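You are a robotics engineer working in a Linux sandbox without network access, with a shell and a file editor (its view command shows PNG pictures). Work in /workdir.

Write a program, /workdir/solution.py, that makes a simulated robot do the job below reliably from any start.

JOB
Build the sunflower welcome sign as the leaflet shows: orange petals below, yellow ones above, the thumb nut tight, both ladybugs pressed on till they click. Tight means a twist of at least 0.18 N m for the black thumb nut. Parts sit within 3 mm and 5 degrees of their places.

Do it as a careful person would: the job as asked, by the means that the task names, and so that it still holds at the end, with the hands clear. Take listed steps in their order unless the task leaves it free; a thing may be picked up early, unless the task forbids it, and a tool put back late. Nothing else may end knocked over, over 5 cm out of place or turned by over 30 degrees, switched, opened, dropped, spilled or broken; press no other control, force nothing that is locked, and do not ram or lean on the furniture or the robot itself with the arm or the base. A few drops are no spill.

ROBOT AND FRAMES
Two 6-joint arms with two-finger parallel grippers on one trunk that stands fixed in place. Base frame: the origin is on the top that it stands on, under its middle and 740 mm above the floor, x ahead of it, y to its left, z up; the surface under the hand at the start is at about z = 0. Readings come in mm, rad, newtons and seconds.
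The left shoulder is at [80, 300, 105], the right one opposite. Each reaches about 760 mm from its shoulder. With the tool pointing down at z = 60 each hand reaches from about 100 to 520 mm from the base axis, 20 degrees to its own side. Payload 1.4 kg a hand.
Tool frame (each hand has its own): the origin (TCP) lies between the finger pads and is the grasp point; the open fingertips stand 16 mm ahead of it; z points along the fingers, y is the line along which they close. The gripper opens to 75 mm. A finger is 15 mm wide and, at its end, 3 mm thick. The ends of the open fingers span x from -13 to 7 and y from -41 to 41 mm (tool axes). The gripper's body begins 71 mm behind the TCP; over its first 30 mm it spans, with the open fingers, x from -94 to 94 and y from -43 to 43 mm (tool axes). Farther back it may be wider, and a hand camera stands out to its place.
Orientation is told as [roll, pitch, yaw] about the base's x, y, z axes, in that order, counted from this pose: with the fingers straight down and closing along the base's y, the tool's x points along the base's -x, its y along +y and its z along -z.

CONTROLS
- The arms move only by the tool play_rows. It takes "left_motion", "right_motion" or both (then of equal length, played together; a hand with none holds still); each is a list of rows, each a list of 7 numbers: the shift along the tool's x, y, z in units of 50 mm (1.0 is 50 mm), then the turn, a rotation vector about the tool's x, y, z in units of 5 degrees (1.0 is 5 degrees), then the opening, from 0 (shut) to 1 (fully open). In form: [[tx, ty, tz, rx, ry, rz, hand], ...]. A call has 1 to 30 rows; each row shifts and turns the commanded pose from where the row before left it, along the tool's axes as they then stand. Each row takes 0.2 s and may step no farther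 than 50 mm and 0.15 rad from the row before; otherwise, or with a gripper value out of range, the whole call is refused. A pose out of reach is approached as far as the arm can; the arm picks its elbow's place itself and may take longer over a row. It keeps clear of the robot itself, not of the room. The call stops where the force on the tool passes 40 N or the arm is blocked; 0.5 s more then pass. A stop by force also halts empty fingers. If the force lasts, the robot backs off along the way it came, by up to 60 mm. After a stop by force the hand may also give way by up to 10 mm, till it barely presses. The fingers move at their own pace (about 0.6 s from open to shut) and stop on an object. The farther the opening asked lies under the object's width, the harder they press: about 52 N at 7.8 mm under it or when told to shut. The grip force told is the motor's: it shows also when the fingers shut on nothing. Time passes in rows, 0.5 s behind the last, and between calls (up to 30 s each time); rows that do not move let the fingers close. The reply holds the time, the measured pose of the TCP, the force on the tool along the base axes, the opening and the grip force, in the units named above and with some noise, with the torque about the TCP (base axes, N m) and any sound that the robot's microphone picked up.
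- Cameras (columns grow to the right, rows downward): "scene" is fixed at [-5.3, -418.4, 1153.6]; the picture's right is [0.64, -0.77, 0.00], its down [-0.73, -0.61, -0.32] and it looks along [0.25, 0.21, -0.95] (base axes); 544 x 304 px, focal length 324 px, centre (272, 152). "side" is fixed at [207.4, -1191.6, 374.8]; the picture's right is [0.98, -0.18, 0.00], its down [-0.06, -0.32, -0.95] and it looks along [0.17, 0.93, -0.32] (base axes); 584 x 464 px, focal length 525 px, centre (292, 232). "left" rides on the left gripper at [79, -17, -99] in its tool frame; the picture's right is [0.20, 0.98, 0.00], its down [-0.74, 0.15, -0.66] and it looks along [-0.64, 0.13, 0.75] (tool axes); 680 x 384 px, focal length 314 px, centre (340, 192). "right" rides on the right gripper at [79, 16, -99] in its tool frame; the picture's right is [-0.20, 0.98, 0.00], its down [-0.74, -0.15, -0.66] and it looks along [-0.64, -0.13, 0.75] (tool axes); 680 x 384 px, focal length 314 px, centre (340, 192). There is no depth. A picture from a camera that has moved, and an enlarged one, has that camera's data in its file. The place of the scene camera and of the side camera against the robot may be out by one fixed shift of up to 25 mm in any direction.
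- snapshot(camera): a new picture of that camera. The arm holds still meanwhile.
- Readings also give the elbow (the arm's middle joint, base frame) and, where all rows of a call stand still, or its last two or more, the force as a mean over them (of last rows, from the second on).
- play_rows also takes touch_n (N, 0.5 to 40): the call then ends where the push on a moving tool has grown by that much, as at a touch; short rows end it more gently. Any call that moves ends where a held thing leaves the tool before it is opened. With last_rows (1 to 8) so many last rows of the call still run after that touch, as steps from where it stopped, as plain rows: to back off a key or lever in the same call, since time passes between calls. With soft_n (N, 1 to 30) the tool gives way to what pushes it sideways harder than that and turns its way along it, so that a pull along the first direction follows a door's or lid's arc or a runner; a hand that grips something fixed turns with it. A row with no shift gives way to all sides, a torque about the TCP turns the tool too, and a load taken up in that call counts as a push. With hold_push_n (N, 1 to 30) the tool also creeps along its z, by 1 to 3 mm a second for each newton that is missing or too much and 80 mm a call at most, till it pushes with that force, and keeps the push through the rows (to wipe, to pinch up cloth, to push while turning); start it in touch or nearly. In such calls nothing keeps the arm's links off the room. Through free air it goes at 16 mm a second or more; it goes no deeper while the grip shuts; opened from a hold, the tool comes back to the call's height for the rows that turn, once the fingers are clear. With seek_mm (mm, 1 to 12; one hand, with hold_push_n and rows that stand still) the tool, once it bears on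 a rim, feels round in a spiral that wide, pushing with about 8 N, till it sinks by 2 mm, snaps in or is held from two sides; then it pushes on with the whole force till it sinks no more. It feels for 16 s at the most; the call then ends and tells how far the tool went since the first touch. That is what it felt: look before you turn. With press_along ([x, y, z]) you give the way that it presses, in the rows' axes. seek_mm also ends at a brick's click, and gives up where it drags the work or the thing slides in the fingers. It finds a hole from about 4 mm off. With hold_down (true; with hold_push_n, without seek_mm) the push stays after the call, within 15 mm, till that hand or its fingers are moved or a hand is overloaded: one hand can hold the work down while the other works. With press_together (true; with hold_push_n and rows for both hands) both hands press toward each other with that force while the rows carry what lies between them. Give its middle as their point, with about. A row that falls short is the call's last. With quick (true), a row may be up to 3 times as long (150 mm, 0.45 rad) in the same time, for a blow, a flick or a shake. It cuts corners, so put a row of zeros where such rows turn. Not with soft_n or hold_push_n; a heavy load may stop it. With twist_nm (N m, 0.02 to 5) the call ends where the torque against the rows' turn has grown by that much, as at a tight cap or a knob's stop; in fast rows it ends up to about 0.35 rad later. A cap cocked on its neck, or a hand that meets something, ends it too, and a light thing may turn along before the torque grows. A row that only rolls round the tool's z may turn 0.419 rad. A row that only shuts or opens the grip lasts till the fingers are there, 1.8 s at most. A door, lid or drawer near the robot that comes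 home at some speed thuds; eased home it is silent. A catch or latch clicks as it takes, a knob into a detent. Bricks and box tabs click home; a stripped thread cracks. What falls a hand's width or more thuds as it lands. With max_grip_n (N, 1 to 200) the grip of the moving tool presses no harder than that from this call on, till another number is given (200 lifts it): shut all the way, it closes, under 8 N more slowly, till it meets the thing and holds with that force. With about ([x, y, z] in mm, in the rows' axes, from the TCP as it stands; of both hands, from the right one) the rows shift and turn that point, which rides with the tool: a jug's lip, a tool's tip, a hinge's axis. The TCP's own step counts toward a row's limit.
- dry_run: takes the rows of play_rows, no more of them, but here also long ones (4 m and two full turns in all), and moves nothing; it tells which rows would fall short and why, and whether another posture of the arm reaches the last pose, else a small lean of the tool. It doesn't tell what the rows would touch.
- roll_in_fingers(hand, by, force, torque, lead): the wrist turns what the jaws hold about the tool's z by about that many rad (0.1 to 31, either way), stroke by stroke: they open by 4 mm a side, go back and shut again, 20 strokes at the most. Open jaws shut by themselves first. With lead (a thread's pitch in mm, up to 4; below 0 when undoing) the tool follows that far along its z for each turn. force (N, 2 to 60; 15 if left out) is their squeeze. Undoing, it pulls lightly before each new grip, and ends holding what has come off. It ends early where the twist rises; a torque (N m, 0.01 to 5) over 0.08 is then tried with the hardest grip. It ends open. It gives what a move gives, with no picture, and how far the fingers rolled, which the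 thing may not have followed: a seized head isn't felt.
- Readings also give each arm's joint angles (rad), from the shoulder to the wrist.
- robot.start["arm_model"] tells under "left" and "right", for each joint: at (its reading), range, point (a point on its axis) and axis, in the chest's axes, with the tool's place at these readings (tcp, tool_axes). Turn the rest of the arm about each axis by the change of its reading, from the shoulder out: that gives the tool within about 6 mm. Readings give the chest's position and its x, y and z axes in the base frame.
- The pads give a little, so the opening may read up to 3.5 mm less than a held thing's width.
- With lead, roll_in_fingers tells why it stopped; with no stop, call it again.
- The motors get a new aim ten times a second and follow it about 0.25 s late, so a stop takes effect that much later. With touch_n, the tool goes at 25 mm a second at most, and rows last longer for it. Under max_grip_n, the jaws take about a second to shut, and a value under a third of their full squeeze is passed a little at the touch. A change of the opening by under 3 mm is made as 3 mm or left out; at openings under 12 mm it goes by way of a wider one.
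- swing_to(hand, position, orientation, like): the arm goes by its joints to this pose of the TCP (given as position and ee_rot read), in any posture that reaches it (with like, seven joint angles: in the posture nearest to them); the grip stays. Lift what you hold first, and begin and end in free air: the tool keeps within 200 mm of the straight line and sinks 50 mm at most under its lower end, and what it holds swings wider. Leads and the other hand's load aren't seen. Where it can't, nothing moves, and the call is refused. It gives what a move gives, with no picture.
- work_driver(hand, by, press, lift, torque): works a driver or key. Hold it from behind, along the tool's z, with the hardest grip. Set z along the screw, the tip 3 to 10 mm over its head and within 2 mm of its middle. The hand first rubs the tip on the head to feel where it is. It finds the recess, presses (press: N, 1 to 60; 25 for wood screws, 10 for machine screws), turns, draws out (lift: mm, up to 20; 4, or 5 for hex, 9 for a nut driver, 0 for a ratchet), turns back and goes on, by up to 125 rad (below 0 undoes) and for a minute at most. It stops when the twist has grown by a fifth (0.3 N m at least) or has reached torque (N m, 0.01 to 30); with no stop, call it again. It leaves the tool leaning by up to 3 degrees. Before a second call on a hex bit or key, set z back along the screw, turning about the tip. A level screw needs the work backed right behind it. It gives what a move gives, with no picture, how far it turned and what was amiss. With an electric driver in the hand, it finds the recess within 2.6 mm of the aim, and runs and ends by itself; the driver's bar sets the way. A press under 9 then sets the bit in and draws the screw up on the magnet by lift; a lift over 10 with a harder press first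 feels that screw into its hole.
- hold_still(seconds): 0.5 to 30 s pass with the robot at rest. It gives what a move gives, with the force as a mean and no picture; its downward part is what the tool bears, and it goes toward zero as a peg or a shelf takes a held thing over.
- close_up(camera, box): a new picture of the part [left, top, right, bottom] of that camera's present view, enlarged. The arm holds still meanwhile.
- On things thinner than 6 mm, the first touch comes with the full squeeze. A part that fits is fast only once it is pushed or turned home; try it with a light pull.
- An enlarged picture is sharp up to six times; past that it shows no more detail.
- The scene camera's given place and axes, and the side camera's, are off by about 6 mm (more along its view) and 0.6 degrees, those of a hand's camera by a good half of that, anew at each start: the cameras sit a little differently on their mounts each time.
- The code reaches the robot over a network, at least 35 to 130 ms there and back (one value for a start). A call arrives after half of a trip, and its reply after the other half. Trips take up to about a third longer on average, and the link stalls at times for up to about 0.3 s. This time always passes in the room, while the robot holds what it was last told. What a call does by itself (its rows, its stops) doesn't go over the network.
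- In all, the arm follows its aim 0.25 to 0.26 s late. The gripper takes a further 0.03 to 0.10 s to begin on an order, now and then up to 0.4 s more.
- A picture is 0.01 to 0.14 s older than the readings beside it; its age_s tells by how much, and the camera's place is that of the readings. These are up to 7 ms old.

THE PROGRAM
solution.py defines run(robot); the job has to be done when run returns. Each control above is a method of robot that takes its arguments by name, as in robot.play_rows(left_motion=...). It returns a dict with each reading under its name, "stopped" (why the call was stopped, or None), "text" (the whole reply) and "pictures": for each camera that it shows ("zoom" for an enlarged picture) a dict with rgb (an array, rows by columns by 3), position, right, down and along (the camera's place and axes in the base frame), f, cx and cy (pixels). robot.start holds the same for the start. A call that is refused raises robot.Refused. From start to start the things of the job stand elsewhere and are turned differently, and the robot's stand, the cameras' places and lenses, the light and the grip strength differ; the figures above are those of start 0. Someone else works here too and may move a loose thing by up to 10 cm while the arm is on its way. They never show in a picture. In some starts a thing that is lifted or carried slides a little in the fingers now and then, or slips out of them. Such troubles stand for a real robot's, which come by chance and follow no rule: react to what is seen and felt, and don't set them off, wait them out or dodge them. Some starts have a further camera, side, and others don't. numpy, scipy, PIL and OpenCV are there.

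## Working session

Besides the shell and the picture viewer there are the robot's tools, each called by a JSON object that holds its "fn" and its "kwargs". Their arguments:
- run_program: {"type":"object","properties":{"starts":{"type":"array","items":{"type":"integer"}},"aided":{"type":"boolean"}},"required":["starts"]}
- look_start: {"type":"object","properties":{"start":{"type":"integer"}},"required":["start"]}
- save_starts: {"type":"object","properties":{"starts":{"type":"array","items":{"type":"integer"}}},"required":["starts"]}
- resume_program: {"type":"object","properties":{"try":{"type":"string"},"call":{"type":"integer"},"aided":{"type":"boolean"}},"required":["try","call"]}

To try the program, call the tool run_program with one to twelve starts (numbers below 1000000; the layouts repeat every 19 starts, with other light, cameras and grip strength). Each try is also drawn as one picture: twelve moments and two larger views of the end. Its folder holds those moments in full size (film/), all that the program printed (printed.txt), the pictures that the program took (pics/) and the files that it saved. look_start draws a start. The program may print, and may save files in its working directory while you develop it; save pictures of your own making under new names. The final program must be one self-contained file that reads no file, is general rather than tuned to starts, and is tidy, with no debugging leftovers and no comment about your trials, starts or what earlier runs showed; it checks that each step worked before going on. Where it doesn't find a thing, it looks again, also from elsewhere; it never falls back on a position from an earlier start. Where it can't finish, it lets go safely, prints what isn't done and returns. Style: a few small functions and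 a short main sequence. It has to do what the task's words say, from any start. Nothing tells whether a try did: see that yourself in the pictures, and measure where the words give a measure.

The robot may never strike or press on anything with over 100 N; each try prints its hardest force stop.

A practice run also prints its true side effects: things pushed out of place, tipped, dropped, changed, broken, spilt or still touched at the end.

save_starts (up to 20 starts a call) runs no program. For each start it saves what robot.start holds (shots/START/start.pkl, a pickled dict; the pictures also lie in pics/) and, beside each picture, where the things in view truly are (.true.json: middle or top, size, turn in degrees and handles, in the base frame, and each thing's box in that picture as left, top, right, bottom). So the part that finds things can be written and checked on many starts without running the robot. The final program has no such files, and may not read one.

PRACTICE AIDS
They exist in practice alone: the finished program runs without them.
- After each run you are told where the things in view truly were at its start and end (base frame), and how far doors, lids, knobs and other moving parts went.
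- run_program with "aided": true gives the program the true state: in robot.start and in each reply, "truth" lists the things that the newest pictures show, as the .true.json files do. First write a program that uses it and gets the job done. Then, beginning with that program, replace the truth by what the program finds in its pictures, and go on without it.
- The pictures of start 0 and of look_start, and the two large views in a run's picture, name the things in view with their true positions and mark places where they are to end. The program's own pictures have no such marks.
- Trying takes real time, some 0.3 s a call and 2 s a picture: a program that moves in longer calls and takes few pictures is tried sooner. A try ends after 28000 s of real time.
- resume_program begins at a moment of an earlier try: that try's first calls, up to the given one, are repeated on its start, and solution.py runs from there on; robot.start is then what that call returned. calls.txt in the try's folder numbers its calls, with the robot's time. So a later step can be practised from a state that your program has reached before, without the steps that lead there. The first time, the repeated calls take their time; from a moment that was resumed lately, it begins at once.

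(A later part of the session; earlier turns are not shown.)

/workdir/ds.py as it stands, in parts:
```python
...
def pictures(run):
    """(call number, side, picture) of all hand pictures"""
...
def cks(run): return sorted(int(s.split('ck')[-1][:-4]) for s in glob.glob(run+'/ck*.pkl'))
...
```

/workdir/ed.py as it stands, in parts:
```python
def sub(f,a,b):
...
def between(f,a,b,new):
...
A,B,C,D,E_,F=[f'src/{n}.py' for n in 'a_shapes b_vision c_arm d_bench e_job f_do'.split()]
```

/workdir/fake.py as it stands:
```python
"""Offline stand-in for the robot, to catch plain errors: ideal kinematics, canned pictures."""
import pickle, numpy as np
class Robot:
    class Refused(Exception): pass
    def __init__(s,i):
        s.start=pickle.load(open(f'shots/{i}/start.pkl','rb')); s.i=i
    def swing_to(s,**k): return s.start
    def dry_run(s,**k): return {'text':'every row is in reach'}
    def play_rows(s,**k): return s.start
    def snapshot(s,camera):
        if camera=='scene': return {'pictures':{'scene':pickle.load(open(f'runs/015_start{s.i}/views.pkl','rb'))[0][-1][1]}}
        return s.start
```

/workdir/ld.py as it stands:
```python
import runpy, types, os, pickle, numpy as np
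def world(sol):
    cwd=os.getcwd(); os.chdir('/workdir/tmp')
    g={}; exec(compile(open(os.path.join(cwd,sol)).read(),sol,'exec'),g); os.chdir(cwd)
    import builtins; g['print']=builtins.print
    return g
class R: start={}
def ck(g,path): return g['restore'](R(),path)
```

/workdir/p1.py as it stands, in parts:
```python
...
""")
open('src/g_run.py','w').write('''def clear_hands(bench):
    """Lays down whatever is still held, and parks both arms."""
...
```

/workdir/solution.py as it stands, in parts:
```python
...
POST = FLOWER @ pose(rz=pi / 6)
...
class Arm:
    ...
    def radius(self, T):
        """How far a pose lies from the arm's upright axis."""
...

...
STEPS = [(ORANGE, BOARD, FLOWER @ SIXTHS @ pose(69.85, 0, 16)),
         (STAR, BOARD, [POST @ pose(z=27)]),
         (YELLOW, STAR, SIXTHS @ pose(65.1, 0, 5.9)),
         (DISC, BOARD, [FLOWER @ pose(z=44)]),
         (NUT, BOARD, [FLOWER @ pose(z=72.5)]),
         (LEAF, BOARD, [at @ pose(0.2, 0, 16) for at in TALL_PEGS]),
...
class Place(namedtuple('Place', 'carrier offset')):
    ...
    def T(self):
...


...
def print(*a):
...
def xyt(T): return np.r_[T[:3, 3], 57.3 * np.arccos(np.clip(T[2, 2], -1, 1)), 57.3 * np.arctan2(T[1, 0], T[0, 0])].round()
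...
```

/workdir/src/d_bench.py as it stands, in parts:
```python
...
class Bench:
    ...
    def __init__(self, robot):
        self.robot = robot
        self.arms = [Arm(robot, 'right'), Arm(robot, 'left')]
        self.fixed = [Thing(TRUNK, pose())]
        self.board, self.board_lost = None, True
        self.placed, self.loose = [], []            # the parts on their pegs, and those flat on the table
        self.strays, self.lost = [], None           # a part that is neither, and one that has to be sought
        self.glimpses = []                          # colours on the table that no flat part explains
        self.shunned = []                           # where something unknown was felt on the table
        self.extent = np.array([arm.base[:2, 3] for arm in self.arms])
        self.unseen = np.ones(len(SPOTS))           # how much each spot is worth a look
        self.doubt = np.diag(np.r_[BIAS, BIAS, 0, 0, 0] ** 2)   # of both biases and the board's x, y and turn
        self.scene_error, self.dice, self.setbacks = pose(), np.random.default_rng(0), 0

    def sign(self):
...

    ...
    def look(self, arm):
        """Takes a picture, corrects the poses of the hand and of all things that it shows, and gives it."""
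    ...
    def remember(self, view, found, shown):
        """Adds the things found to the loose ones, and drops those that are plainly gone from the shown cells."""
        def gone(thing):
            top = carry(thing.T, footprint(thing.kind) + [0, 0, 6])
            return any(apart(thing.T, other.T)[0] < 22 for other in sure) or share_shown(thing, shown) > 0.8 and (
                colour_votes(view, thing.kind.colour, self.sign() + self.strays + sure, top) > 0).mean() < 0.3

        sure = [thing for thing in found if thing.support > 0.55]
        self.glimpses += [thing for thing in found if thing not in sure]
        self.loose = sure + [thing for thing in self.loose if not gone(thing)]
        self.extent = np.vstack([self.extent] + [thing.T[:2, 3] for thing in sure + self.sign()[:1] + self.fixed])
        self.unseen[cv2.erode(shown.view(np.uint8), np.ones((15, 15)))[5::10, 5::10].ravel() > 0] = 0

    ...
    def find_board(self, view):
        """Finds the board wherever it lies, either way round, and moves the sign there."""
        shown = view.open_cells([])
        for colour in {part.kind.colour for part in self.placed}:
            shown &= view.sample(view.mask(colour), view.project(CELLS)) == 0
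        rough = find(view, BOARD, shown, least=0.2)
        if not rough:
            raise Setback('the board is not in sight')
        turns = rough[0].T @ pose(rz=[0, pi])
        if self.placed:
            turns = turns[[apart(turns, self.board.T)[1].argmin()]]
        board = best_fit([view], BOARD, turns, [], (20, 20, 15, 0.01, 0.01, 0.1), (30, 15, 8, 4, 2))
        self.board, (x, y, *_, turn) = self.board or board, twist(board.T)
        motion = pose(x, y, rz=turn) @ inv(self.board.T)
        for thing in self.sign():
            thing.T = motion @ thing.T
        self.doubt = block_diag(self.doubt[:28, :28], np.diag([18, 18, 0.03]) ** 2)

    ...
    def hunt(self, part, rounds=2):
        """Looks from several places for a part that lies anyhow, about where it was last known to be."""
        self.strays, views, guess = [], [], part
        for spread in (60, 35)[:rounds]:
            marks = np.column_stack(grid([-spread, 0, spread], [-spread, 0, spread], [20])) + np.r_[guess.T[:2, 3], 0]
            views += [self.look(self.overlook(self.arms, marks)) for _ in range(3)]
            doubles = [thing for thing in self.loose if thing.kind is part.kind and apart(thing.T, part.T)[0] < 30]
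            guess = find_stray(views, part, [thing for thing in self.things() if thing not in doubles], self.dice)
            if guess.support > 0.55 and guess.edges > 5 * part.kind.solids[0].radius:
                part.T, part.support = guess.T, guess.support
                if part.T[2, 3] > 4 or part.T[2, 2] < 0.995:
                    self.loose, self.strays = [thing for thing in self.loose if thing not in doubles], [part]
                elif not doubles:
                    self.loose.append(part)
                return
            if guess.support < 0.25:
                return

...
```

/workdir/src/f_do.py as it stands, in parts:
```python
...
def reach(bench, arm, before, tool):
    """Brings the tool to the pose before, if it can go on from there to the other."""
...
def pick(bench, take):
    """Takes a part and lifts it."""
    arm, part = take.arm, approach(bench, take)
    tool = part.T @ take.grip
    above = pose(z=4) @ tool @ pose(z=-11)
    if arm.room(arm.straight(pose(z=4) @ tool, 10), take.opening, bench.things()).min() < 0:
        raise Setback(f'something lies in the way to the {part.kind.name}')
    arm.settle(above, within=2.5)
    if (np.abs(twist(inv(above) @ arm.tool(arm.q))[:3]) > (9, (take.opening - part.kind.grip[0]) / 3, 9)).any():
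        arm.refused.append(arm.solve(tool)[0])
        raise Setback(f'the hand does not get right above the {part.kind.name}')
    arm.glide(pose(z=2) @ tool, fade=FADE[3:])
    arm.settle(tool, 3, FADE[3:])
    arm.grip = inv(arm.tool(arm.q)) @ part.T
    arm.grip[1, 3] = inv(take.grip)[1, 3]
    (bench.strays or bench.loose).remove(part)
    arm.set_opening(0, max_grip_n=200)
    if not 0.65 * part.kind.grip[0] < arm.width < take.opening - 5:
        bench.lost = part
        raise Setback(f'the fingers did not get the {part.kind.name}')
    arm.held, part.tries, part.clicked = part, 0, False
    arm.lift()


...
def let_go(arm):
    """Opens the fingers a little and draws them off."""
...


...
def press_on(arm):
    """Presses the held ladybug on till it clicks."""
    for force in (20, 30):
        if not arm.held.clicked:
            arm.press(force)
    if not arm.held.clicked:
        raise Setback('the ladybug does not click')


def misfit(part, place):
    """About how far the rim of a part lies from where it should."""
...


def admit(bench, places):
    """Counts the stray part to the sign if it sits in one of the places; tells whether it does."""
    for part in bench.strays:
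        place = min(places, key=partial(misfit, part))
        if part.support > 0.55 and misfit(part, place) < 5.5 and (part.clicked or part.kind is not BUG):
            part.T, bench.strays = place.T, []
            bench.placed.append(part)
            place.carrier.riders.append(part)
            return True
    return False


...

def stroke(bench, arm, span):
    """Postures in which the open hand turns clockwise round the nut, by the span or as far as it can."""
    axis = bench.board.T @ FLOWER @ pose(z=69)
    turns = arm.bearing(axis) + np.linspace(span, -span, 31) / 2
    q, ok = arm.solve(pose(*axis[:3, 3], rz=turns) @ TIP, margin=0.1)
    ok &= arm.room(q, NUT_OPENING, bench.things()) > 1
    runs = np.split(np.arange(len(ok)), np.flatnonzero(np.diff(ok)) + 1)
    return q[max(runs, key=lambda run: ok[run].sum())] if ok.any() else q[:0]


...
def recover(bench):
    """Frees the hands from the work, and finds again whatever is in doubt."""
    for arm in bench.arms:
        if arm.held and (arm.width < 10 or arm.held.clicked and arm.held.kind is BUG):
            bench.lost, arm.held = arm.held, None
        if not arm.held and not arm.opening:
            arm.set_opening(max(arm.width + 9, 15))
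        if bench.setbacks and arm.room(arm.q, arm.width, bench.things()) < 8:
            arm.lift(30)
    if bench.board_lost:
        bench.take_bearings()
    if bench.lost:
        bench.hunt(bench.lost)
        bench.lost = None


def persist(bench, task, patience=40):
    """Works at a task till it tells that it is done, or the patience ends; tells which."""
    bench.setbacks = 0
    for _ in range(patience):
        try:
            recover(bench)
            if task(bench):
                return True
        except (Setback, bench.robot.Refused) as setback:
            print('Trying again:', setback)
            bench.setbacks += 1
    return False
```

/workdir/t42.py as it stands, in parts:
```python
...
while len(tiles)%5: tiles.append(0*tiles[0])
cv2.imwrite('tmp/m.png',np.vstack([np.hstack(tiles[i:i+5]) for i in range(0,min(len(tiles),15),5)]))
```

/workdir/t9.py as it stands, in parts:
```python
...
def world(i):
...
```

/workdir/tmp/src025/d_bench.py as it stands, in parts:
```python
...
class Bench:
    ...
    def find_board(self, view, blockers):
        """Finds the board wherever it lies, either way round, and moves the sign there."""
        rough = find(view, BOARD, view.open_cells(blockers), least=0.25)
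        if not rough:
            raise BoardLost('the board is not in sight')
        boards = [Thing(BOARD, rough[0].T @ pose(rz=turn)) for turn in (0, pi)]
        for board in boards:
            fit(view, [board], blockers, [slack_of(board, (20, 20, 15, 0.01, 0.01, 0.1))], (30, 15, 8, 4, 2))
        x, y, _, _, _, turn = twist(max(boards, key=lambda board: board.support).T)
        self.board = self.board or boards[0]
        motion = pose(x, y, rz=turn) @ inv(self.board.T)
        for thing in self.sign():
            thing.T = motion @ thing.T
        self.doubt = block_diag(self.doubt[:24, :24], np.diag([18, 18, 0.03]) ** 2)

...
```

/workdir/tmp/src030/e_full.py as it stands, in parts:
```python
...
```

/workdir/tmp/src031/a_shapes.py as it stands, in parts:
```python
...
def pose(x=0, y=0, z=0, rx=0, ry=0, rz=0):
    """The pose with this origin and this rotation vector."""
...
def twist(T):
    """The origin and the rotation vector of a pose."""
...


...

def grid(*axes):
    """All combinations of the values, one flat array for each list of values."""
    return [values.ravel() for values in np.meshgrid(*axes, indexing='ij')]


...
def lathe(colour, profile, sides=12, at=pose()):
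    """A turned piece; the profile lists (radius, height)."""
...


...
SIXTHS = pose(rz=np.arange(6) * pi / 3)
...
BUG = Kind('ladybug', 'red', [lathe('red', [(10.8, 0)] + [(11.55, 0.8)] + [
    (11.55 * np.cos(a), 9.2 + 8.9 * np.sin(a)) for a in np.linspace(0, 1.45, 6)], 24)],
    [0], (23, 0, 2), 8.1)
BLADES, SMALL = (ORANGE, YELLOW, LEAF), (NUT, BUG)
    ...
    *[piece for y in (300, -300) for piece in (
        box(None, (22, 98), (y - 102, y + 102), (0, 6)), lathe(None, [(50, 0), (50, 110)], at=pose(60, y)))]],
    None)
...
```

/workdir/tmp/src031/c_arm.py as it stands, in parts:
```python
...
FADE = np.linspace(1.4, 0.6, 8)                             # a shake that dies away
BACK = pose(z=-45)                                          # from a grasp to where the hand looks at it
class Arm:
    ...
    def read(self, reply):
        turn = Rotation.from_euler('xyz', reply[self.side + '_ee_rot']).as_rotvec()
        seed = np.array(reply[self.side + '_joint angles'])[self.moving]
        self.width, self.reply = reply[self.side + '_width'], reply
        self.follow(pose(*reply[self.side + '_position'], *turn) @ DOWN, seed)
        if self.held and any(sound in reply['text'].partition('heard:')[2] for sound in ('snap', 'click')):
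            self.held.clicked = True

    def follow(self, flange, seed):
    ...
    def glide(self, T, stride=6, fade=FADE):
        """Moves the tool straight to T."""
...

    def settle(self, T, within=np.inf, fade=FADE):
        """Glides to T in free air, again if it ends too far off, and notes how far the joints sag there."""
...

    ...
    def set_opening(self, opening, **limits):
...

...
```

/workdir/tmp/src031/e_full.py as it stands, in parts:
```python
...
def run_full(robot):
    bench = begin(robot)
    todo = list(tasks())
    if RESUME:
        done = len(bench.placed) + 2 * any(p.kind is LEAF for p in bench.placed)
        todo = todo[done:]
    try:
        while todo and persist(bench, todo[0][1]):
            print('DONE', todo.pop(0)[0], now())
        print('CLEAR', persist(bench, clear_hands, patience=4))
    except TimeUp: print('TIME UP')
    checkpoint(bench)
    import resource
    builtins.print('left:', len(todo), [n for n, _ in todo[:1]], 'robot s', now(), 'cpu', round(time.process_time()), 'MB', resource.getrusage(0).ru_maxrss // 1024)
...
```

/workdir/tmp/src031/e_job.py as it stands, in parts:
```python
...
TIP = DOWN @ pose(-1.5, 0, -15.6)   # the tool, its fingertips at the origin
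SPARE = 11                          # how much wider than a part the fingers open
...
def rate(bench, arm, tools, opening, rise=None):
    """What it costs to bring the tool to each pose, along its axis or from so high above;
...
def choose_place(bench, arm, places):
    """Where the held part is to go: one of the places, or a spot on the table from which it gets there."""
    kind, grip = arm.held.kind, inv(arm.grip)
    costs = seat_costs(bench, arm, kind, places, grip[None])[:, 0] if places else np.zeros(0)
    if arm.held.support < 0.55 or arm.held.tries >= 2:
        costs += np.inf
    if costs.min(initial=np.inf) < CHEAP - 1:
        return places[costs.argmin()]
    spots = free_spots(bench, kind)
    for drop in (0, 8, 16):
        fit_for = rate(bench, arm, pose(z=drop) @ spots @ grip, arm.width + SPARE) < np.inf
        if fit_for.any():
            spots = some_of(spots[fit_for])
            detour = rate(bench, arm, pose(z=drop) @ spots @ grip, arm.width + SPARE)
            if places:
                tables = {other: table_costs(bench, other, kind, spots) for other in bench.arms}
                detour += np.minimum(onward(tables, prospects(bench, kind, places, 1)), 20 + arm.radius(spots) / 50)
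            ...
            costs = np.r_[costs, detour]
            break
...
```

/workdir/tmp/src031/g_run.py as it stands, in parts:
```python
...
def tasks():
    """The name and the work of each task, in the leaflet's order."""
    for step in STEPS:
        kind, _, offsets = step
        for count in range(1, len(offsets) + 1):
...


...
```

```bash
cd /workdir; awk '/DONE leaf 2/{f=1} f' runs/031_start55/log.txt | grep -v '^   fit' | grep -v '      sink' | cut -c1-150 | head -120
```

```text
DONE leaf 2 1992.3
== checkpoint 792
ladybug right cost 2.7 [ 512. -498.   -0.    0.   -0.] r 493 grip [-0. -1.  3.  9. 90.] open 34 t 1992.3
Trying again: the ladybug is not where it was
== checkpoint 798
  HUNT149 ladybug [ 512. -498.   -0.    0.   -0.] -> [ 505. -505.    1.   72.  -46.] 0.65 219 2022.8
    sits 370.7 [ 332.6 -110.   -26.1  -72.1   -5.5    9.4] 0.65 209
TUG ladybug right cost 1.2 [ 505. -505.    1.   72.  -46.] t 2022.8
== checkpoint 825
ladybug right cost 1.9 [ 402. -442.   -0.    0.   -0.] r 370 grip [   0.    0.    2.    0. -120.] open 34 t 2077.6
    width 21.1 grip [   0.    0.    3.    0. -120.]
== checkpoint 837
  seat [ 413. -167.   27.    0. -176.] grip [   2.    3.    7.    3. -120.] 0.93 t 2109.7
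    lined [ 0.2  0.7 11.3  0.1 -0.1  0. ] 0.76 [-1.  3. -2.  2. -1. -2.]
    down True [ 1.2  0.9  2.7  0.3  0.  -0. ] [0.3, 0.1, 2.5]
    PRESS 20 False 2140.8
    PRESS 30 False 2144.9
Trying again: the ladybug does not click
== checkpoint 850
  seat [ 413. -167.   27.    0.   94.] grip [   2.    3.    7.    3. -120.] 0.79 t 2147.3
    lined [ 1.  -1.  12.6 -0.1 -0.2 -0.1] 0.71 [ 0.  3. -0.  1. -1. -1.]
    down True [ 0.4  1.   2.2 -0.1 -0.   0.1] [0.3, 0.4, 0.8]
    PRESS 20 False 2183.5
    PRESS 30 False 2187.7
Trying again: the ladybug does not click
== checkpoint 867
  ferry [ 220.   46.    0.    0. -130.] grip [   3.    2.    7.    3. -120.] 0.83 t 2190.1
== checkpoint 878
ladybug right cost 2.3 [ 220.   46.    0.    0. -130.] r 380 grip [   0.    0.    2.    0. -120.] open 34 t 2232.8
    width 21.1 grip [  -0.   -0.    4.    0. -120.]
== checkpoint 889
  seat [ 413. -167.   27.    0. -116.] grip [   3.    4.    9.    3. -120.] 0.97 t 2259.9
    lined [ 0.5  1.   9.9  0.2 -0.1 -0. ] 0.94 [-0.  5.  3.  1. -1.  1.]
    down True [-0.1 -0.1  3.4  0.3  0.2  0.1] [0.0, 0.4, 2.1]
    PRESS 20 False 2298.4
    PRESS 30 False 2302.5
Trying again: the ladybug does not click
== checkpoint 905
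  seat [ 413. -167.   27.    0. -116.] grip [   3.    4.    9.    3. -120.] 0.88 t 2304.9
    lined [-0.2  1.  10.8  0.3  0.  -0.1] 0.88 [ 1.  2.  5. -1. -1.  2.]
    down True [ 0.8  1.3  2.7  0.4  0.  -0. ] [-0.8, 0.2, 0.7]
    PRESS 20 False 2341.5
    PRESS 30 False 2345.7
Trying again: the ladybug does not click
== checkpoint 922
  ferry [ 424. -289.    0.    0.  179.] grip [   3.    4.    9.    3. -120.] 0.92 t 2348.1
== checkpoint 933
ladybug right cost 2.6 [ 424. -289.    0.    0.  179.] r 364 grip [  0.   0.   2.   0. -90.] open 34 t 2389.9
Trying again: the ladybug is not where it was
== checkpoint 939
  HUNT180 ladybug [ 424. -289.    0.    0.  179.] -> [ 425. -291.   -2.   25. -159.] 0.72 245 2433.6
    sits 134.0 [ -3.4 123.7 -29.4 -19.7 -15.8  14.3] 0.72 123
ladybug right cost 6.4 [ 425. -291.   -2.   25. -159.] r 364 grip [ -1.   1.   4.  23. 120.] open 34 t 2433.6
    UNSETTLED [ 2.03 -0.01  4.09]
    width 21.5 grip [ -1.   1.   8.  23. 120.]
== checkpoint 967
  seat [ 413. -167.   27.    0.  -87.] grip [ -2.   2.   6.  22. 120.] 0.83 t 2477.6
    lined [-0.4 -0.  11.8  0.2  0.1 -0. ] 0.91 [-1.  4.  5. -1. -0. -1.]
    down True [-0.2  0.1  1.8  0.1 -0.1  0. ] [0.3, -1.0, 1.1]
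    PRESS 20 False 2528.9
    PRESS 30 False 2533.0
Trying again: the ladybug does not click
== checkpoint 984
  seat [ 404.  -28.   28.    0. -117.] grip [ -1.   0.   6.  22. 120.] 0.95 t 2535.4
    lined [-0.1 -0.  11.5 -0.2 -0.  -0. ] 0.82 [-1.  6.  0.  3. -2. -2.]
    down True [-1.3  2.7  2.6  0.3  0.5 -0.6] [0.8, 0.3, -0.2]
    PRESS 20 False 2626.7
    HEARD : snap 2630.8
    PRESS 30 True 2630.8
    sits 1.4 [ 0.6  0.5  0.2 -1.1 -2.3 -0.1] 0.83 147
DONE ladybug 1 2636.2
== checkpoint 1016
  SEARCH ladybug 2636.2
== checkpoint 1027
ladybug right cost 2.0 [ 436. -481.   -0.    0.   -0.] r 417 grip [   0.    0.    2.    0. -120.] open 34 t 2644.1
    width 21.5 grip [   0.    0.    3.    0. -120.]
== checkpoint 1040
  seat [ 413. -167.   27.    0. -176.] grip [   3.    4.    7.    3. -120.] 0.97 t 2682.6
    STOP 2686.7 stopped in row 10 (right hand): the held thing left the tool; the commanded pose is now the measured one tool [ 441. -385.   55.    2.
Trying again: stopped in row 10 (right hand): the held thing left the tool; the commanded pose is now the measured one
== checkpoint 1045
  HUNT200 ladybug [ 441. -390.   46.    3.   43.] -> [ 438. -482.    5.    2.    0.] 0.01 217 2703.5
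ladybug right cost 2.7 [ 475. -518.   -0.    0.    0.] r 468 grip [  1.  -0.   3.  11. -30.] open 34 t 2703.5
    width 22.6 grip [  1.  -0.   4.  12. -30.]
== checkpoint 1072
  seat [ 414. -167.   27.    0.   64.] grip [ -0.   1.   4.  12. -30.] 0.74 t 2742.7
    lined [0.4 1.1 9.  0.3 0.4 0.1] 0.71 [ 1.  2.  7. -4.  0. -0.]
    down True [-2.   2.9  1.1 -0.1  0.2 -0.7] [0.4, 1.6, 1.4]
    PRESS 20 False 2817.1
    PRESS 30 False 2821.3
Trying again: the ladybug does not click
== checkpoint 1096
  seat [ 413. -167.   27.    0.   64.] grip [  2.  -1.   1.  11. -30.] 0.79 t 2823.7
    lined [ 0.1 -0.3 12.6 -0.2 -0.   0.1] 0.79 [ 1.  2. -0.  2.  1.  1.]
    down False [ 1.6  2.   8.7 -0.1 -0.1 -0.1] [1.5, 0.5, 3.7]
Trying again: the ladybug does not go down
== checkpoint 1128
  ferry [ 265. -258.    0.    0.  109.] grip [  2.  -1.   1.  11. -30.] 0.88 t 2941.3
== checkpoint 1139
ladybug right cost 2.4 [ 265. -258.    0.    0.  109.] r 209 grip [  0.   0.   2.   0. 150.] open 34 t 2977.9
Trying again: the ladybug is not where it was
== checkpoint 1146
  HUNT214 ladybug [ 265. -258.    0.    0.  109.] -> [ 269. -258.   10.   85.  -46.] 0.72 229 3015.2
    sits 194.6 [ -89.  -145.8  -17.5   79.9  -29.8   -1.6] 0.72 141
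TUG ladybug right cost 1.3 [ 269. -258.   10.   85.  -46.] t 3015.2
Trying again: the ladybug is not where it was
== checkpoint 1168
  HUNT219 ladybug [ 269. -258.    9.   87.  -46.] -> [ 270. -261.    6.   82.  154.] 0.83 236 3071.0
    sits 194.4 [148.9  84.3 -20.9 -68.6  45.2  -1.9] 0.83 130
TUG ladybug right cost 1.4 [ 270. -261.    6.   82.  154.] t 3071.0
    STOP 3130.9 None tool [ 205. -257.   29.   22.  -79.] q [-0.03 -0.94  2.72  0.93  1.52  1.36] F [1.2, -1.6, -2.3] out of reach, approached as far 
Trying again: the arm fell short
== checkpoint 1199
  SEARCH ladybug 3134.1
== checkpoint 1222
ladybug right cost 5.1 [ 192. -272.   -0.    0.   -0.] r 135 grip [-1.  0.  3.  9.  0.] open 34 t 3151.3
    width 21.5 grip [-2.  0.  3.  9. -0.]
== checkpoint 1233
  seat [ 413. -167.   27.    0.  -57.] grip [-3.  1.  3.  9. -0.] 0.84 t 3187.5
    lined [ 0.3  0.6 11.9 -0.   0.3  0. ] 0.76 [-1.  7. -4.  4.  2. -1.]
```

```bash
cd /workdir; cat tmp/a.txt tmp/b.txt | grep FAKE | cut -c1-40 | tr '\n' ';'; echo; cat > t47.py <<'EOF'
import sys; from ds import *
run='runs/031_start55'; tiles=[]
for c,a,f in pictures(run):
    if c<1040: continue
    im=cv2.imread(f[:-4]+'png'); r=im.astype(int)
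    m=np.uint8((r[...,2]>70)&(r[...,2]>2.6*r[...,1])&(r[...,2]>2.6*r[...,0])&(r[...,1]<1.6*r[...,0]+15))
    n,_,st,mid=cv2.connectedComponentsWithStats(m)
    if n<2: continue
    k=1+st[1:,4].argmax()
    if st[k,4]<120: continue
    x,y=mid[k].astype(int); x0,y0=max(x-45,0),max(y-45,0)
    t=np.zeros((90,90,3),np.uint8); cr=im[y0:y0+90,x0:x0+90]; t[:cr.shape[0],:cr.shape[1]]=255*(cr/255)**.7
    t=cv2.resize(t,None,fx=2.2,fy=2.2,interpolation=cv2.INTER_CUBIC)[::-1,::-1].copy(); cv2.putText(t,str(c),(2,12),0,.45,(255,255,255),1); tiles.append(t)
while len(tiles)%9: tiles.append(0*tiles[0])
cv2.imwrite('tmp/m.png',np.vstack([np.hstack(tiles[i:i+9]) for i in range(0,min(len(tiles),54),9)]))
EOF
python t47.py
```

```text
031/49 545 FAKE 0.0 195 [np.float64(0.02;031/53 685 FAKE 0.01 205 [np.float64(0.0;031/39 620 FAKE 0.08 208 [np.float64(0.0;031/55 497 FAKE 0.01 207 [np.float64(0.0;031/50 595 FAKE 0.13 215 [np.float64(0.1;031/54 549 FAKE 0.0 203 [np.float64(0.0);031/56 595 FAKE 0.02 204 [np.float64(0.0;031/42 608 FAKE 0.0 203 [np.float64(0.0);031/45 651 FAKE 0.0 207 [np.float64(0.0);031/46 619 FAKE 0.07 205 [np.float64(0.0;031/51 588 FAKE 0.04 206 [np.float64(0.0;030/0 631 FAKE 0.15 217 [np.float64(0.11;030/10 568 FAKE 0.2 221 [np.float64(0.12;030/13 545 FAKE 0.0 206 [np.float64(0.0);030/2 626 FAKE 0.01 200 [np.float64(0.0);030/3 575 FAKE 0.16 225 [np.float64(0.13;030/4 558 FAKE 0.02 193 [np.float64(0.0);030/5 557 FAKE 0.05 211 [np.float64(0.02;030/6 566 FAKE 0.0 203 [np.float64(0.0),;030/9 669 FAKE 0.08 214 [np.float64(0.05;
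```

View /workdir/tmp/m.png

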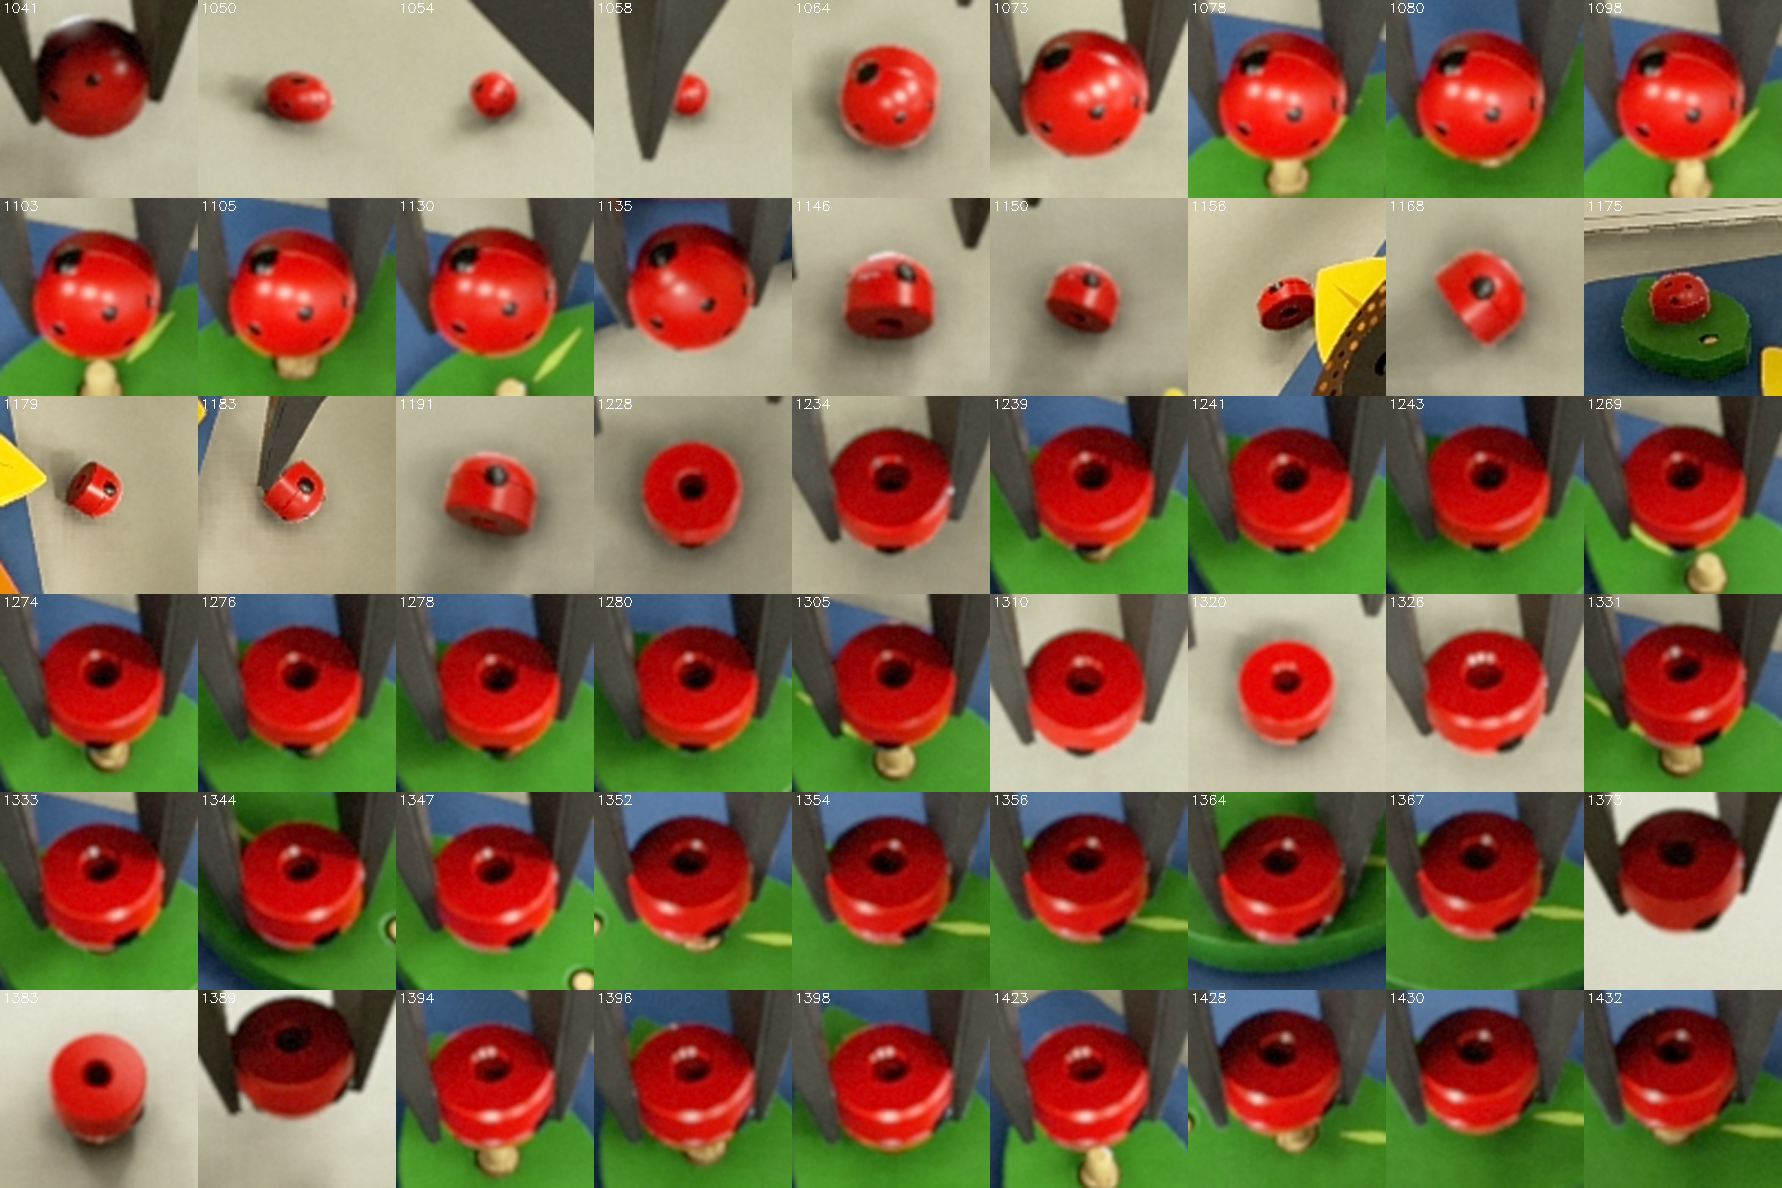

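```bash
cd /workdir; for d in runs/02[89]_* runs/03[01]_*; do awk -v d=$d '/ (right|left) cost /{k=$1" "$2; n++} /^Trying.*left the tool/{s=s" ["k"]"} /^DONE/{c++} END{print d, "picks",n,"done",c,s}' $d/log.txt; done; grep -h -B1 -A3 'left the tool' runs/031_start55/printed.txt | head; cat runs/031_start55/printed.txt | head -20
```

```text
runs/028_start0 picks 9 done  
runs/028_start10 picks 8 done  
runs/028_start12 picks 16 done  
runs/028_start16 picks 1 done  
runs/028_start18 picks 8 done  
runs/028_start2 picks 17 done  
runs/028_start3 picks  done  
runs/028_start4 picks 7 done  
runs/028_start5 picks 16 done  
runs/028_start7 picks 6 done  
runs/028_start8 picks  done  
runs/028_start9 picks 20 done   [yellow petal]
runs/029_start0 picks 8 done  
runs/029_start1 picks 9 done  
runs/029_start10 picks 10 done  
runs/029_start12 picks 15 done  
runs/029_start13 picks 8 done  
runs/029_start16 picks 7 done  
runs/029_start18 picks 7 done   [leaf right]
runs/029_start2 picks 8 done  
runs/029_start3 picks 14 done  
runs/029_start4 picks 10 done  
runs/029_start5 picks 7 done  
runs/029_start8 picks 10 done  
runs/030_start0 picks 30 done 20  [orange petal]
runs/030_start1 picks 18 done 11 
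runs/030_start10 picks 30 done 21 
runs/030_start13 picks 28 done 19 
runs/030_start2 picks 30 done 21 
runs/030_start3 picks 25 done 19 
runs/030_start4 picks 25 done 19 
runs/030_start5 picks 28 done 20 
runs/030_start6 picks 29 done 21 
runs/030_start7 picks 25 done 5 
runs/030_start8 picks 25 done 4 
runs/030_start9 picks 27 done 19  [yellow petal]
runs/031_start39 picks 28 done 19  [ladybug right]
runs/031_start42 picks 32 done 21 
runs/031_start45 picks 30 done 21 
runs/031_start46 picks 34 done 21 
runs/031_start49 picks 26 done 19  [ladybug right] [ladybug right] [ladybug right]
runs/031_start50 picks 26 done 21 
runs/031_start51 picks 26 done 21 
runs/031_start52 picks 24 done 5 
runs/031_start53 picks 33 done 19 
runs/031_start54 picks 31 done 21 
runs/031_start55 picks 35 done 20  [ladybug right]
runs/031_start56 picks 29 done 21  [yellow petal]
left: 1 ['ladybug 2'] robot s 3889.8 cpu 477 MB 523
```

```bash
cd /workdir; export OMP_NUM_THREADS=1; grep -h HEARD runs/03[01]_*/log.txt | awk '{$NF=""; print}' | sort | uniq -c; cat > t48.py <<'EOF'
from ds import *
g=world('solution.py'); globals().update({k:v for k,v in g.items() if k not in('load','ck','pictures','run','G','print')})
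for run in sorted(glob.glob('runs/03[01]_*'),key=lambda r:int(r.split('start')[1])%19):
    b=ck(g,f'{run}/ck{cks(run)[1]}.pkl')
    a=b.arms[0]; P=lambda k:b.board.T@np.array(STEPS[k][2])
    Y=b.board.T@POST@np.array(STEPS[2][2])
    print(int(run.split('start')[1])%19,run,xyt(b.board.T),'orange',a.radius(P(0)).min().round(),a.radius(P(0)).max().round(),'yellow',a.radius(Y).min().round(),'leaf',a.radius(P(5)).round(),'post',a.radius(b.board.T@POST).round(),'left',b.arms[1].radius(P(0)).min().round())
EOF
python t48.py; ls -ld --time-style=full-iso runs/031_*/ck2.pkl runs/031_*/printed.txt | cut -c30- | head -30
```

```text
     26 HEARD : snap 
      1 HEARD : thud 
      1 HEARD : thud, thud 
0 runs/030_start0 [ 307. -262.    0.    0.    2.] orange 126.0 263.0 yellow 135.0 leaf [372. 360.] post 194.0 left 527.0
1 runs/031_start39 [ 264. -308.   -0.    0.  -92.] orange 145.0 279.0 yellow 149.0 leaf [297. 176.] post 211.0 left 526.0
1 runs/030_start1 [ 264. -309.   -0.    0.  -92.] orange 144.0 278.0 yellow 148.0 leaf [296. 176.] post 211.0 left 526.0
2 runs/030_start2 [ 338. -322.   -0.    0.  -90.] orange 217.0 345.0 yellow 215.0 leaf [372. 246.] post 280.0 left 569.0
3 runs/030_start3 [ 333. -123.   -0.    0.  -90.] orange 291.0 428.0 yellow 298.0 leaf [349. 214.] post 359.0 left 394.0
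4 runs/031_start42 [ 309. -312.   -0.    0.  -89.] orange 188.0 318.0 yellow 188.0 leaf [342. 218.] post 252.0 left 545.0
4 runs/030_start4 [ 309. -312.   -0.    0.  -89.] orange 188.0 318.0 yellow 188.0 leaf [342. 218.] post 252.0 left 545.0
5 runs/030_start5 [ 298. -323.   -0.    0.  -87.] orange 176.0 301.0 yellow 172.0 leaf [340. 222.] post 237.0 left 548.0
6 runs/030_start6 [ 274. -211.   -0.    0.  -91.] orange 190.0 329.0 yellow 202.0 leaf [283. 144.] post 259.0 left 441.0
7 runs/031_start45 [ 324. -217.   -0.    0.  -92.] orange 230.0 369.0 yellow 245.0 leaf [331. 192.] post 299.0 left 471.0
7 runs/030_start7 [ 322. -218.   -0.    0.  -92.] orange 228.0 368.0 yellow 243.0 leaf [330. 191.] post 298.0 left 472.0
8 runs/031_start46 [ 301. -329.    0.    0.  -89.] orange 180.0 306.0 yellow 177.0 leaf [342. 223.] post 241.0 left 556.0
8 runs/030_start8 [ 302. -327.   -0.    0.  -88.] orange 181.0 307.0 yellow 177.0 leaf [342. 224.] post 242.0 left 555.0
9 runs/030_start9 [ 330. -224.   -0.    0.  -87.] orange 229.0 367.0 yellow 239.0 leaf [347. 210.] post 298.0 left 478.0
10 runs/030_start10 [ 322. -321.    0.    0.  -91.] orange 202.0 331.0 yellow 201.0 leaf [356. 231.] post 265.0 left 561.0
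11 runs/031_start49 [ 290. -166.    0.    0.  -90.] orange 230.0 368.0 yellow 239.0 leaf [300. 162.] post 299.0 left 410.0
12 runs/031_start50 [ 277. -273.   -0.    0.  -91.] orange 164.0 302.0 yellow 174.0 leaf [297. 167.] post 233.0 left 497.0
13 runs/031_start51 [ 291. -235.   -0.    0.  -92.] orange 193.0 332.0 yellow 208.0 leaf [301. 163.] post 263.0 left 472.0
13 runs/030_start13 [ 290. -237.   -0.    0.  -92.] orange 191.0 331.0 yellow 207.0 leaf [300. 163.] post 261.0 left 473.0
14 runs/031_start52 [ 232. -331.    0.    0.  -90.] orange 112.0 240.0 yellow 109.0 leaf [280. 174.] post 173.0 left 534.0
15 runs/031_start53 [ 270. -264.   -0.    0.  -90.] orange 160.0 299.0 yellow 172.0 leaf [289. 159.] post 229.0 left 486.0
16 runs/031_start54 [ 312. -325.   -0.    0.  -90.] orange 192.0 319.0 yellow 189.0 leaf [350. 228.] post 254.0 left 559.0
17 runs/031_start55 [297. -98.  -0.   0.   4.] orange 202.0 335.0 yellow 205.0 leaf [441. 379.] post 268.0 left 373.0
18 runs/031_start56 [ 340. -306.   -0.    0.  180.] orange 266.0 406.0 yellow 281.0 leaf [185. 182.] post 336.0 left 624.0
69 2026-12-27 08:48:14.495190301 +0000 runs/031_start39/ck2.pkl
52 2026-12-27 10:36:26.322359429 +0000 runs/031_start39/printed.txt
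01 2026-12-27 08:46:52.391504089 +0000 runs/031_start42/ck2.pkl
41 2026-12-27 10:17:58.619258607 +0000 runs/031_start42/printed.txt
20 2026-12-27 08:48:11.018469999 +0000 runs/031_start45/ck2.pkl
41 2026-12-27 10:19:21.081080028 +0000 runs/031_start45/printed.txt
37 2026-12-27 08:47:36.646524687 +0000 runs/031_start46/ck2.pkl
41 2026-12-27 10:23:43.979243097 +0000 runs/031_start46/printed.txt
11 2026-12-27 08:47:00.433569430 +0000 runs/031_start49/ck2.pkl
52 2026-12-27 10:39:36.559200318 +0000 runs/031_start49/printed.txt
63 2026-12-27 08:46:59.047164567 +0000 runs/031_start50/ck2.pkl
41 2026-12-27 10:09:48.023280639 +0000 runs/031_start50/printed.txt
51 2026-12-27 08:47:35.035514401 +0000 runs/031_start51/ck2.pkl
41 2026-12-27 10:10:22.867279074 +0000 runs/031_start51/printed.txt
45 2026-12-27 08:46:59.113407436 +0000 runs/031_start52/ck2.pkl
58 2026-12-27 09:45:22.004431526 +0000 runs/031_start52/printed.txt
70 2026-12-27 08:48:12.871500475 +0000 runs/031_start53/ck2.pkl
52 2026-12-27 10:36:57.799207448 +0000 runs/031_start53/printed.txt
18 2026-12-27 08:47:37.576612502 +0000 runs/031_start54/ck2.pkl
41 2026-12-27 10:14:31.042899402 +0000 runs/031_start54/printed.txt
81 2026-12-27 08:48:14.233562236 +0000 runs/031_start55/ck2.pkl
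52 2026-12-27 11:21:50.748458163 +0000 runs/031_start55/printed.txt
54 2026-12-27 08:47:33.451202977 +0000 runs/031_start56/ck2.pkl
41 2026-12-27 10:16:42.907376971 +0000 runs/031_start56/printed.txt
```

```bash
cd /workdir; PYTHONPATH=. python - <<'EOF'
from ed import *
G_='src/g_run.py'
# a clicked ladybug is on
sub(C,"""        if self.held and any(sound in reply['text'].partition('heard:')[2] for sound in ('snap', 'click')):
            self.held.clicked = True
""","""        if self.held and self.held.kind is BUG:
            self.held.clicked |= any(sound in reply['text'].partition('heard:')[2] for sound in ('snap', 'click'))
""")
sub(F,"""        if part.support > 0.55 and misfit(part, place) < 5.5 and (part.clicked or part.kind is not BUG):
""","""        if part.clicked if part.kind is BUG else part.support > 0.45 and misfit(part, place) < 5.5:
""")
sub(F,"""        if arm.held and (arm.width < 10 or arm.held.clicked and arm.held.kind is BUG):
""","""        if arm.held and (arm.width < 10 or arm.held.clicked):
""")
sub(F,"""    if bench.lost:
        bench.hunt(bench.lost)
        bench.lost = None
""","""    if bench.lost and bench.lost.clicked:
        bench.strays = [bench.lost]
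    elif bench.lost:
        bench.hunt(bench.lost)
    bench.lost = None
""")
sub(F,"    arm.held, part.tries, part.clicked = part, 0, False\n","    arm.held, part.tries = part, 0\n")
sub(F,"    for force in (20, 30):\n","    for force in (20, 28, 34):\n")
# flat strays
sub(D,"""                part.T, part.support = guess.T, guess.support
                if part.T[2, 3] > 4 or part.T[2, 2] < 0.995:
                    self.loose, self.strays = [thing for thing in self.loose if thing not in doubles], [part]
                elif not doubles:
                    self.loose.append(part)
                return
""","""                part.T, part.support = guess.T, guess.support
                if part.T[2, 3] > 4 or part.T[2, 2] < (0.7 if part.kind in SMALL else 0.995):
                    self.loose, self.strays = [thing for thing in self.loose if thing not in doubles], [part]
                elif not doubles:
                    part.T = laid_flat(part.T)
                    self.loose.append(part)
                return
""")
sub(A,"""def grid(*axes):""","""def laid_flat(T):
    \"\"\"The pose on the table's top with the same place and heading.\"\"\"
    return pose(*T[:2, 3], rz=np.arctan2(T[1, 0], T[0, 0]))


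def grid(*axes):""")
sub(D,"""        self.board, (x, y, *_, turn) = self.board or board, twist(board.T)
        motion = pose(x, y, rz=turn) @ inv(self.board.T)
""","""        self.board = self.board or board
        motion = laid_flat(board.T) @ inv(self.board.T)
""")
# the table's extent
sub(D,"np.array([arm.base[:2, 3] for arm in self.arms])","np.array([arm.base[:2, 3] for arm in self.arms]) * [1, 0.75]")
sub(D,"""        self.extent = np.vstack([self.extent] + [thing.T[:2, 3] for thing in sure + self.sign()[:1] + self.fixed])
""","""        marks = [thing for thing in sure if thing.support > 0.8] + [self.board] + self.fixed
        self.extent = np.vstack([self.extent] + [thing.T[:2, 3] for thing in marks])
""")
sub(A,"lathe(None, [(50, 0), (50, 110)], at=pose(60, y))","lathe(None, [(52, 0), (52, 130)], at=pose(60, y))")
sub(E_,"""            detour = rate(bench, arm, pose(z=drop) @ spots @ grip, arm.width + SPARE)
""","""            detour = rate(bench, arm, pose(z=drop) @ spots @ grip, arm.width + SPARE)
            detour += (200 - norm(spots[:, :2, 3], axis=1)).clip(0) / 15        # it is tight near the trunk
""")
# room for the flower
sub(F,"""def stroke(bench, arm, span):""","""def make_room(bench):
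    \"\"\"Tells whether the flower's place is far enough from the arms' bases; else draws the board away by its post.\"\"\"
    post, grips = bench.board.T @ POST, POST @ SIXTHS @ pose(z=40) @ TIP
    arm = min(bench.arms, key=lambda arm: arm.radius(post))
    if arm.radius(post) > 188:
        return True
    away = pose(*(post - arm.base)[:2, 3] * (210 / arm.radius(post) - 1))
    grip = grips[rate(bench, arm, bench.board.T @ grips, 40).argmin()]
    arm.set_opening(40)
    reach(bench, arm, bench.board.T @ grip @ BACK, bench.board.T @ grip)
    arm.settle(bench.board.T @ grip @ BACK)
    bench.look(arm)
    arm.settle(bench.board.T @ grip, within=2)
    arm.set_opening(0, max_grip_n=200)
    bench.board.T, bench.board_lost = away @ bench.board.T, True
    arm.glide(bench.board.T @ grip, 3, FADE[-3:])
    let_go(arm)
    return False


def stroke(bench, arm, span):""")
sub(G_,"""    for step in STEPS:
""","""    yield 'finding the board', make_room
    for step in STEPS:
""")
between(F,"def persist(",None,'''def persist(bench, task, patience=15):
    """Works at a task till it tells that it is done, or the patience with setbacks ends; tells which."""
    bench.setbacks = 0
    for _ in range(3 * patience):
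        try:
            recover(bench)
            if task(bench):
                return True
        except (Setback, bench.robot.Refused) as setback:
            print('Trying again:', setback)
            bench.setbacks += 1
        if bench.setbacks == patience:
            break
    return False
''')
sub('src/e_full.py',"done = len(bench.placed) + 2","done = bool(bench.placed) + len(bench.placed) + 2")
EOF
./mk.sh src/dbg.py src/e_full.py; for d in runs/03[01]_*; do awk -v d=$d '/^Trying/{n++} /^DONE/{if(n>m)m=n; n=0} END{printf "%s %d; ", d, m}' $d/log.txt; done; cat t9.py
```

```text
runs/030_start0 1; runs/030_start1 2; runs/030_start10 1; runs/030_start13 3; runs/030_start2 2; runs/030_start3 2; runs/030_start4 1; runs/030_start5 1; runs/030_start6 1; runs/030_start7 0; runs/030_start8 6; runs/030_start9 1; runs/031_start39 1; runs/031_start42 3; runs/031_start45 2; runs/031_start46 1; runs/031_start49 0; runs/031_start50 1; runs/031_start51 1; runs/031_start52 0; runs/031_start53 8; runs/031_start54 4; runs/031_start55 7; runs/031_start56 1; import sys,time
for f in ('a_shapes','b_vision','c_arm','d_bench','e_job'): exec(open(f'src/{f}.py').read())
import fake,json,pickle
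np.set_printoptions(precision=1,suppress=True,linewidth=200)
K={'blue sign board':BOARD,'orange petal':ORANGE,'yellow petal':YELLOW,'star plate':STAR,'brown seed disc':DISC,'green wooden leaf':LEAF}
EX=pickle.load(open('tmp/extra.pkl','rb'))
def world(i):
    r=fake.Robot(i); b=Bench(r)
    for t in json.load(open(f'shots/{i}/pics/000_scene.true.json'))['things']:
        k=K[t['name']]; th=Thing(k,pose(*t['centre'][:2],rz=np.radians(t['yaw']-90*(k is STAR))))
        if k is BOARD: b.board=th
        else: b.loose.append(th)
    for n,T in EX[i]: b.loose.append(Thing(next(k for k in PARTS if k.name==n),T))
    p=r.start['pictures']['scene']; v=View(p,nominal_camera(p),table_colour(p['rgb'])); L=find_leaflet(v)
    if L is not None: b.fixed.append(Thing(LEAFLET,L))
    b.extent=np.vstack([b.extent]+[t.T[:2,3] for t in b.things()])
    return b
if __name__=='__main__':
  for i in map(int,sys.argv[1:]):
    b=world(i); out=[]; t0=time.time()
    import os
    if os.environ.get('FAR'): FAR=1; far=[t for t in b.loose if min(a.radius(t.T) for a in b.arms)>490]
    else: far=b.loose[:]
    for kind,by,offs in STEPS:
        if by is STAR and not any(t.kind is STAR for t in b.placed): b.placed.append(Thing(STAR,b.board.T@POST@pose(z=27)))
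        for n in range(25):
            pl=open_places(b,kind,by,offs)
            if not pl or not any(t.kind is kind for t in b.loose): break
            hide=[t for t in b.loose if t.kind is kind and t not in far]; b.loose=[t for t in b.loose if t not in hide]
            if not any(t.kind is kind for t in b.loose): break
            w=choose_take(b,kind,pl)
            if not w:
                out.append(f'!!{kind.name[:2]}'+str([(twist(t.T)[[0,1,5]]*[1,1,57.3]).round().astype(int).tolist() for t in b.loose if t.kind is kind])); 
                b.loose=[t for t in b.loose if t.kind is not kind]; break
            if not w.opening:
                T=w.part.T@w.grip@inv(TIP); out.append(f'~{w.arm.side[0].upper()}{w.cost:.0f}[r{w.arm.radius(w.part.T):.0f} tip{w.arm.radius(T):.0f} t{np.arccos(-w.grip[2,2]):.2f} J{w.arm.solve(w.part.T@w.grip)[0][[2,5]]}]'); w.part.T=pull(w.part.T@w.grip,0.8)@w.part.T; continue
            rough=not any(np.allclose(w.grip,g) for g in grasps(kind))
            if os.environ.get('FAR'):
                b.loose.remove(w.part); out.append(f"{kind.name[:2]}{w.arm.side[0].upper()}{w.cost:.0f}"+(f'[r{w.arm.radius(w.part.T):.0f} t{np.arccos(-w.grip[2,2]):.2f} o{w.opening:.0f}]' if rough else '')); continue
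            a=w.arm; a.held,a.grip,a.width=w.part,inv(w.grip),kind.grip[0]-1.5; w.part.support=1; b.loose.remove(w.part); r=a.radius(w.part.T)
            try: p=choose_place(b,a,pl)
            except Setback: out.append('!!noplace'); a.held=None; continue
            a.held=None; w.part.T=p.T
            out.append(f"{'>' if p.carrier is TABLE else kind.name[:2]}{a.side[0].upper()}{w.cost:.0f}"+(f'[r{r:.0f} t{np.arccos(-w.grip[2,2]):.2f} o{w.opening:.0f}]' if rough else ''))
            (b.loose if p.carrier is TABLE else b.placed).append(w.part)
    print(i,f'{time.time()-t0:.0f}s',' '.join(out),flush=True)
```

```bash
cd /workdir; export OMP_NUM_THREADS=1; sed -i 's/^    b.extent=np.vstack(\[b.extent\]/    post=b.board.T@POST; a=b.arms[0]\n    if a.radius(post)<188: b.board.T=pose(*(post-a.base)[:2,3]*(210\/a.radius(post)-1))@b.board.T\n&/' t9.py; (timeout 560 python t9.py 14 0 1 6 11 12 13 15 17 18 > tmp/a.txt 2>&1 &); timeout 560 python t9.py 2 3 4 5 7 8 9 10 16 > tmp/b.txt 2>&1; sleep 20; cat tmp/a.txt tmp/b.txt | sed -E 's/\[r[^]]*\]+/*/g'
```

```text
Still running in the background as job /tmp/bash_jobs.1000/2a7a9df141c6 (pid 14515).
```

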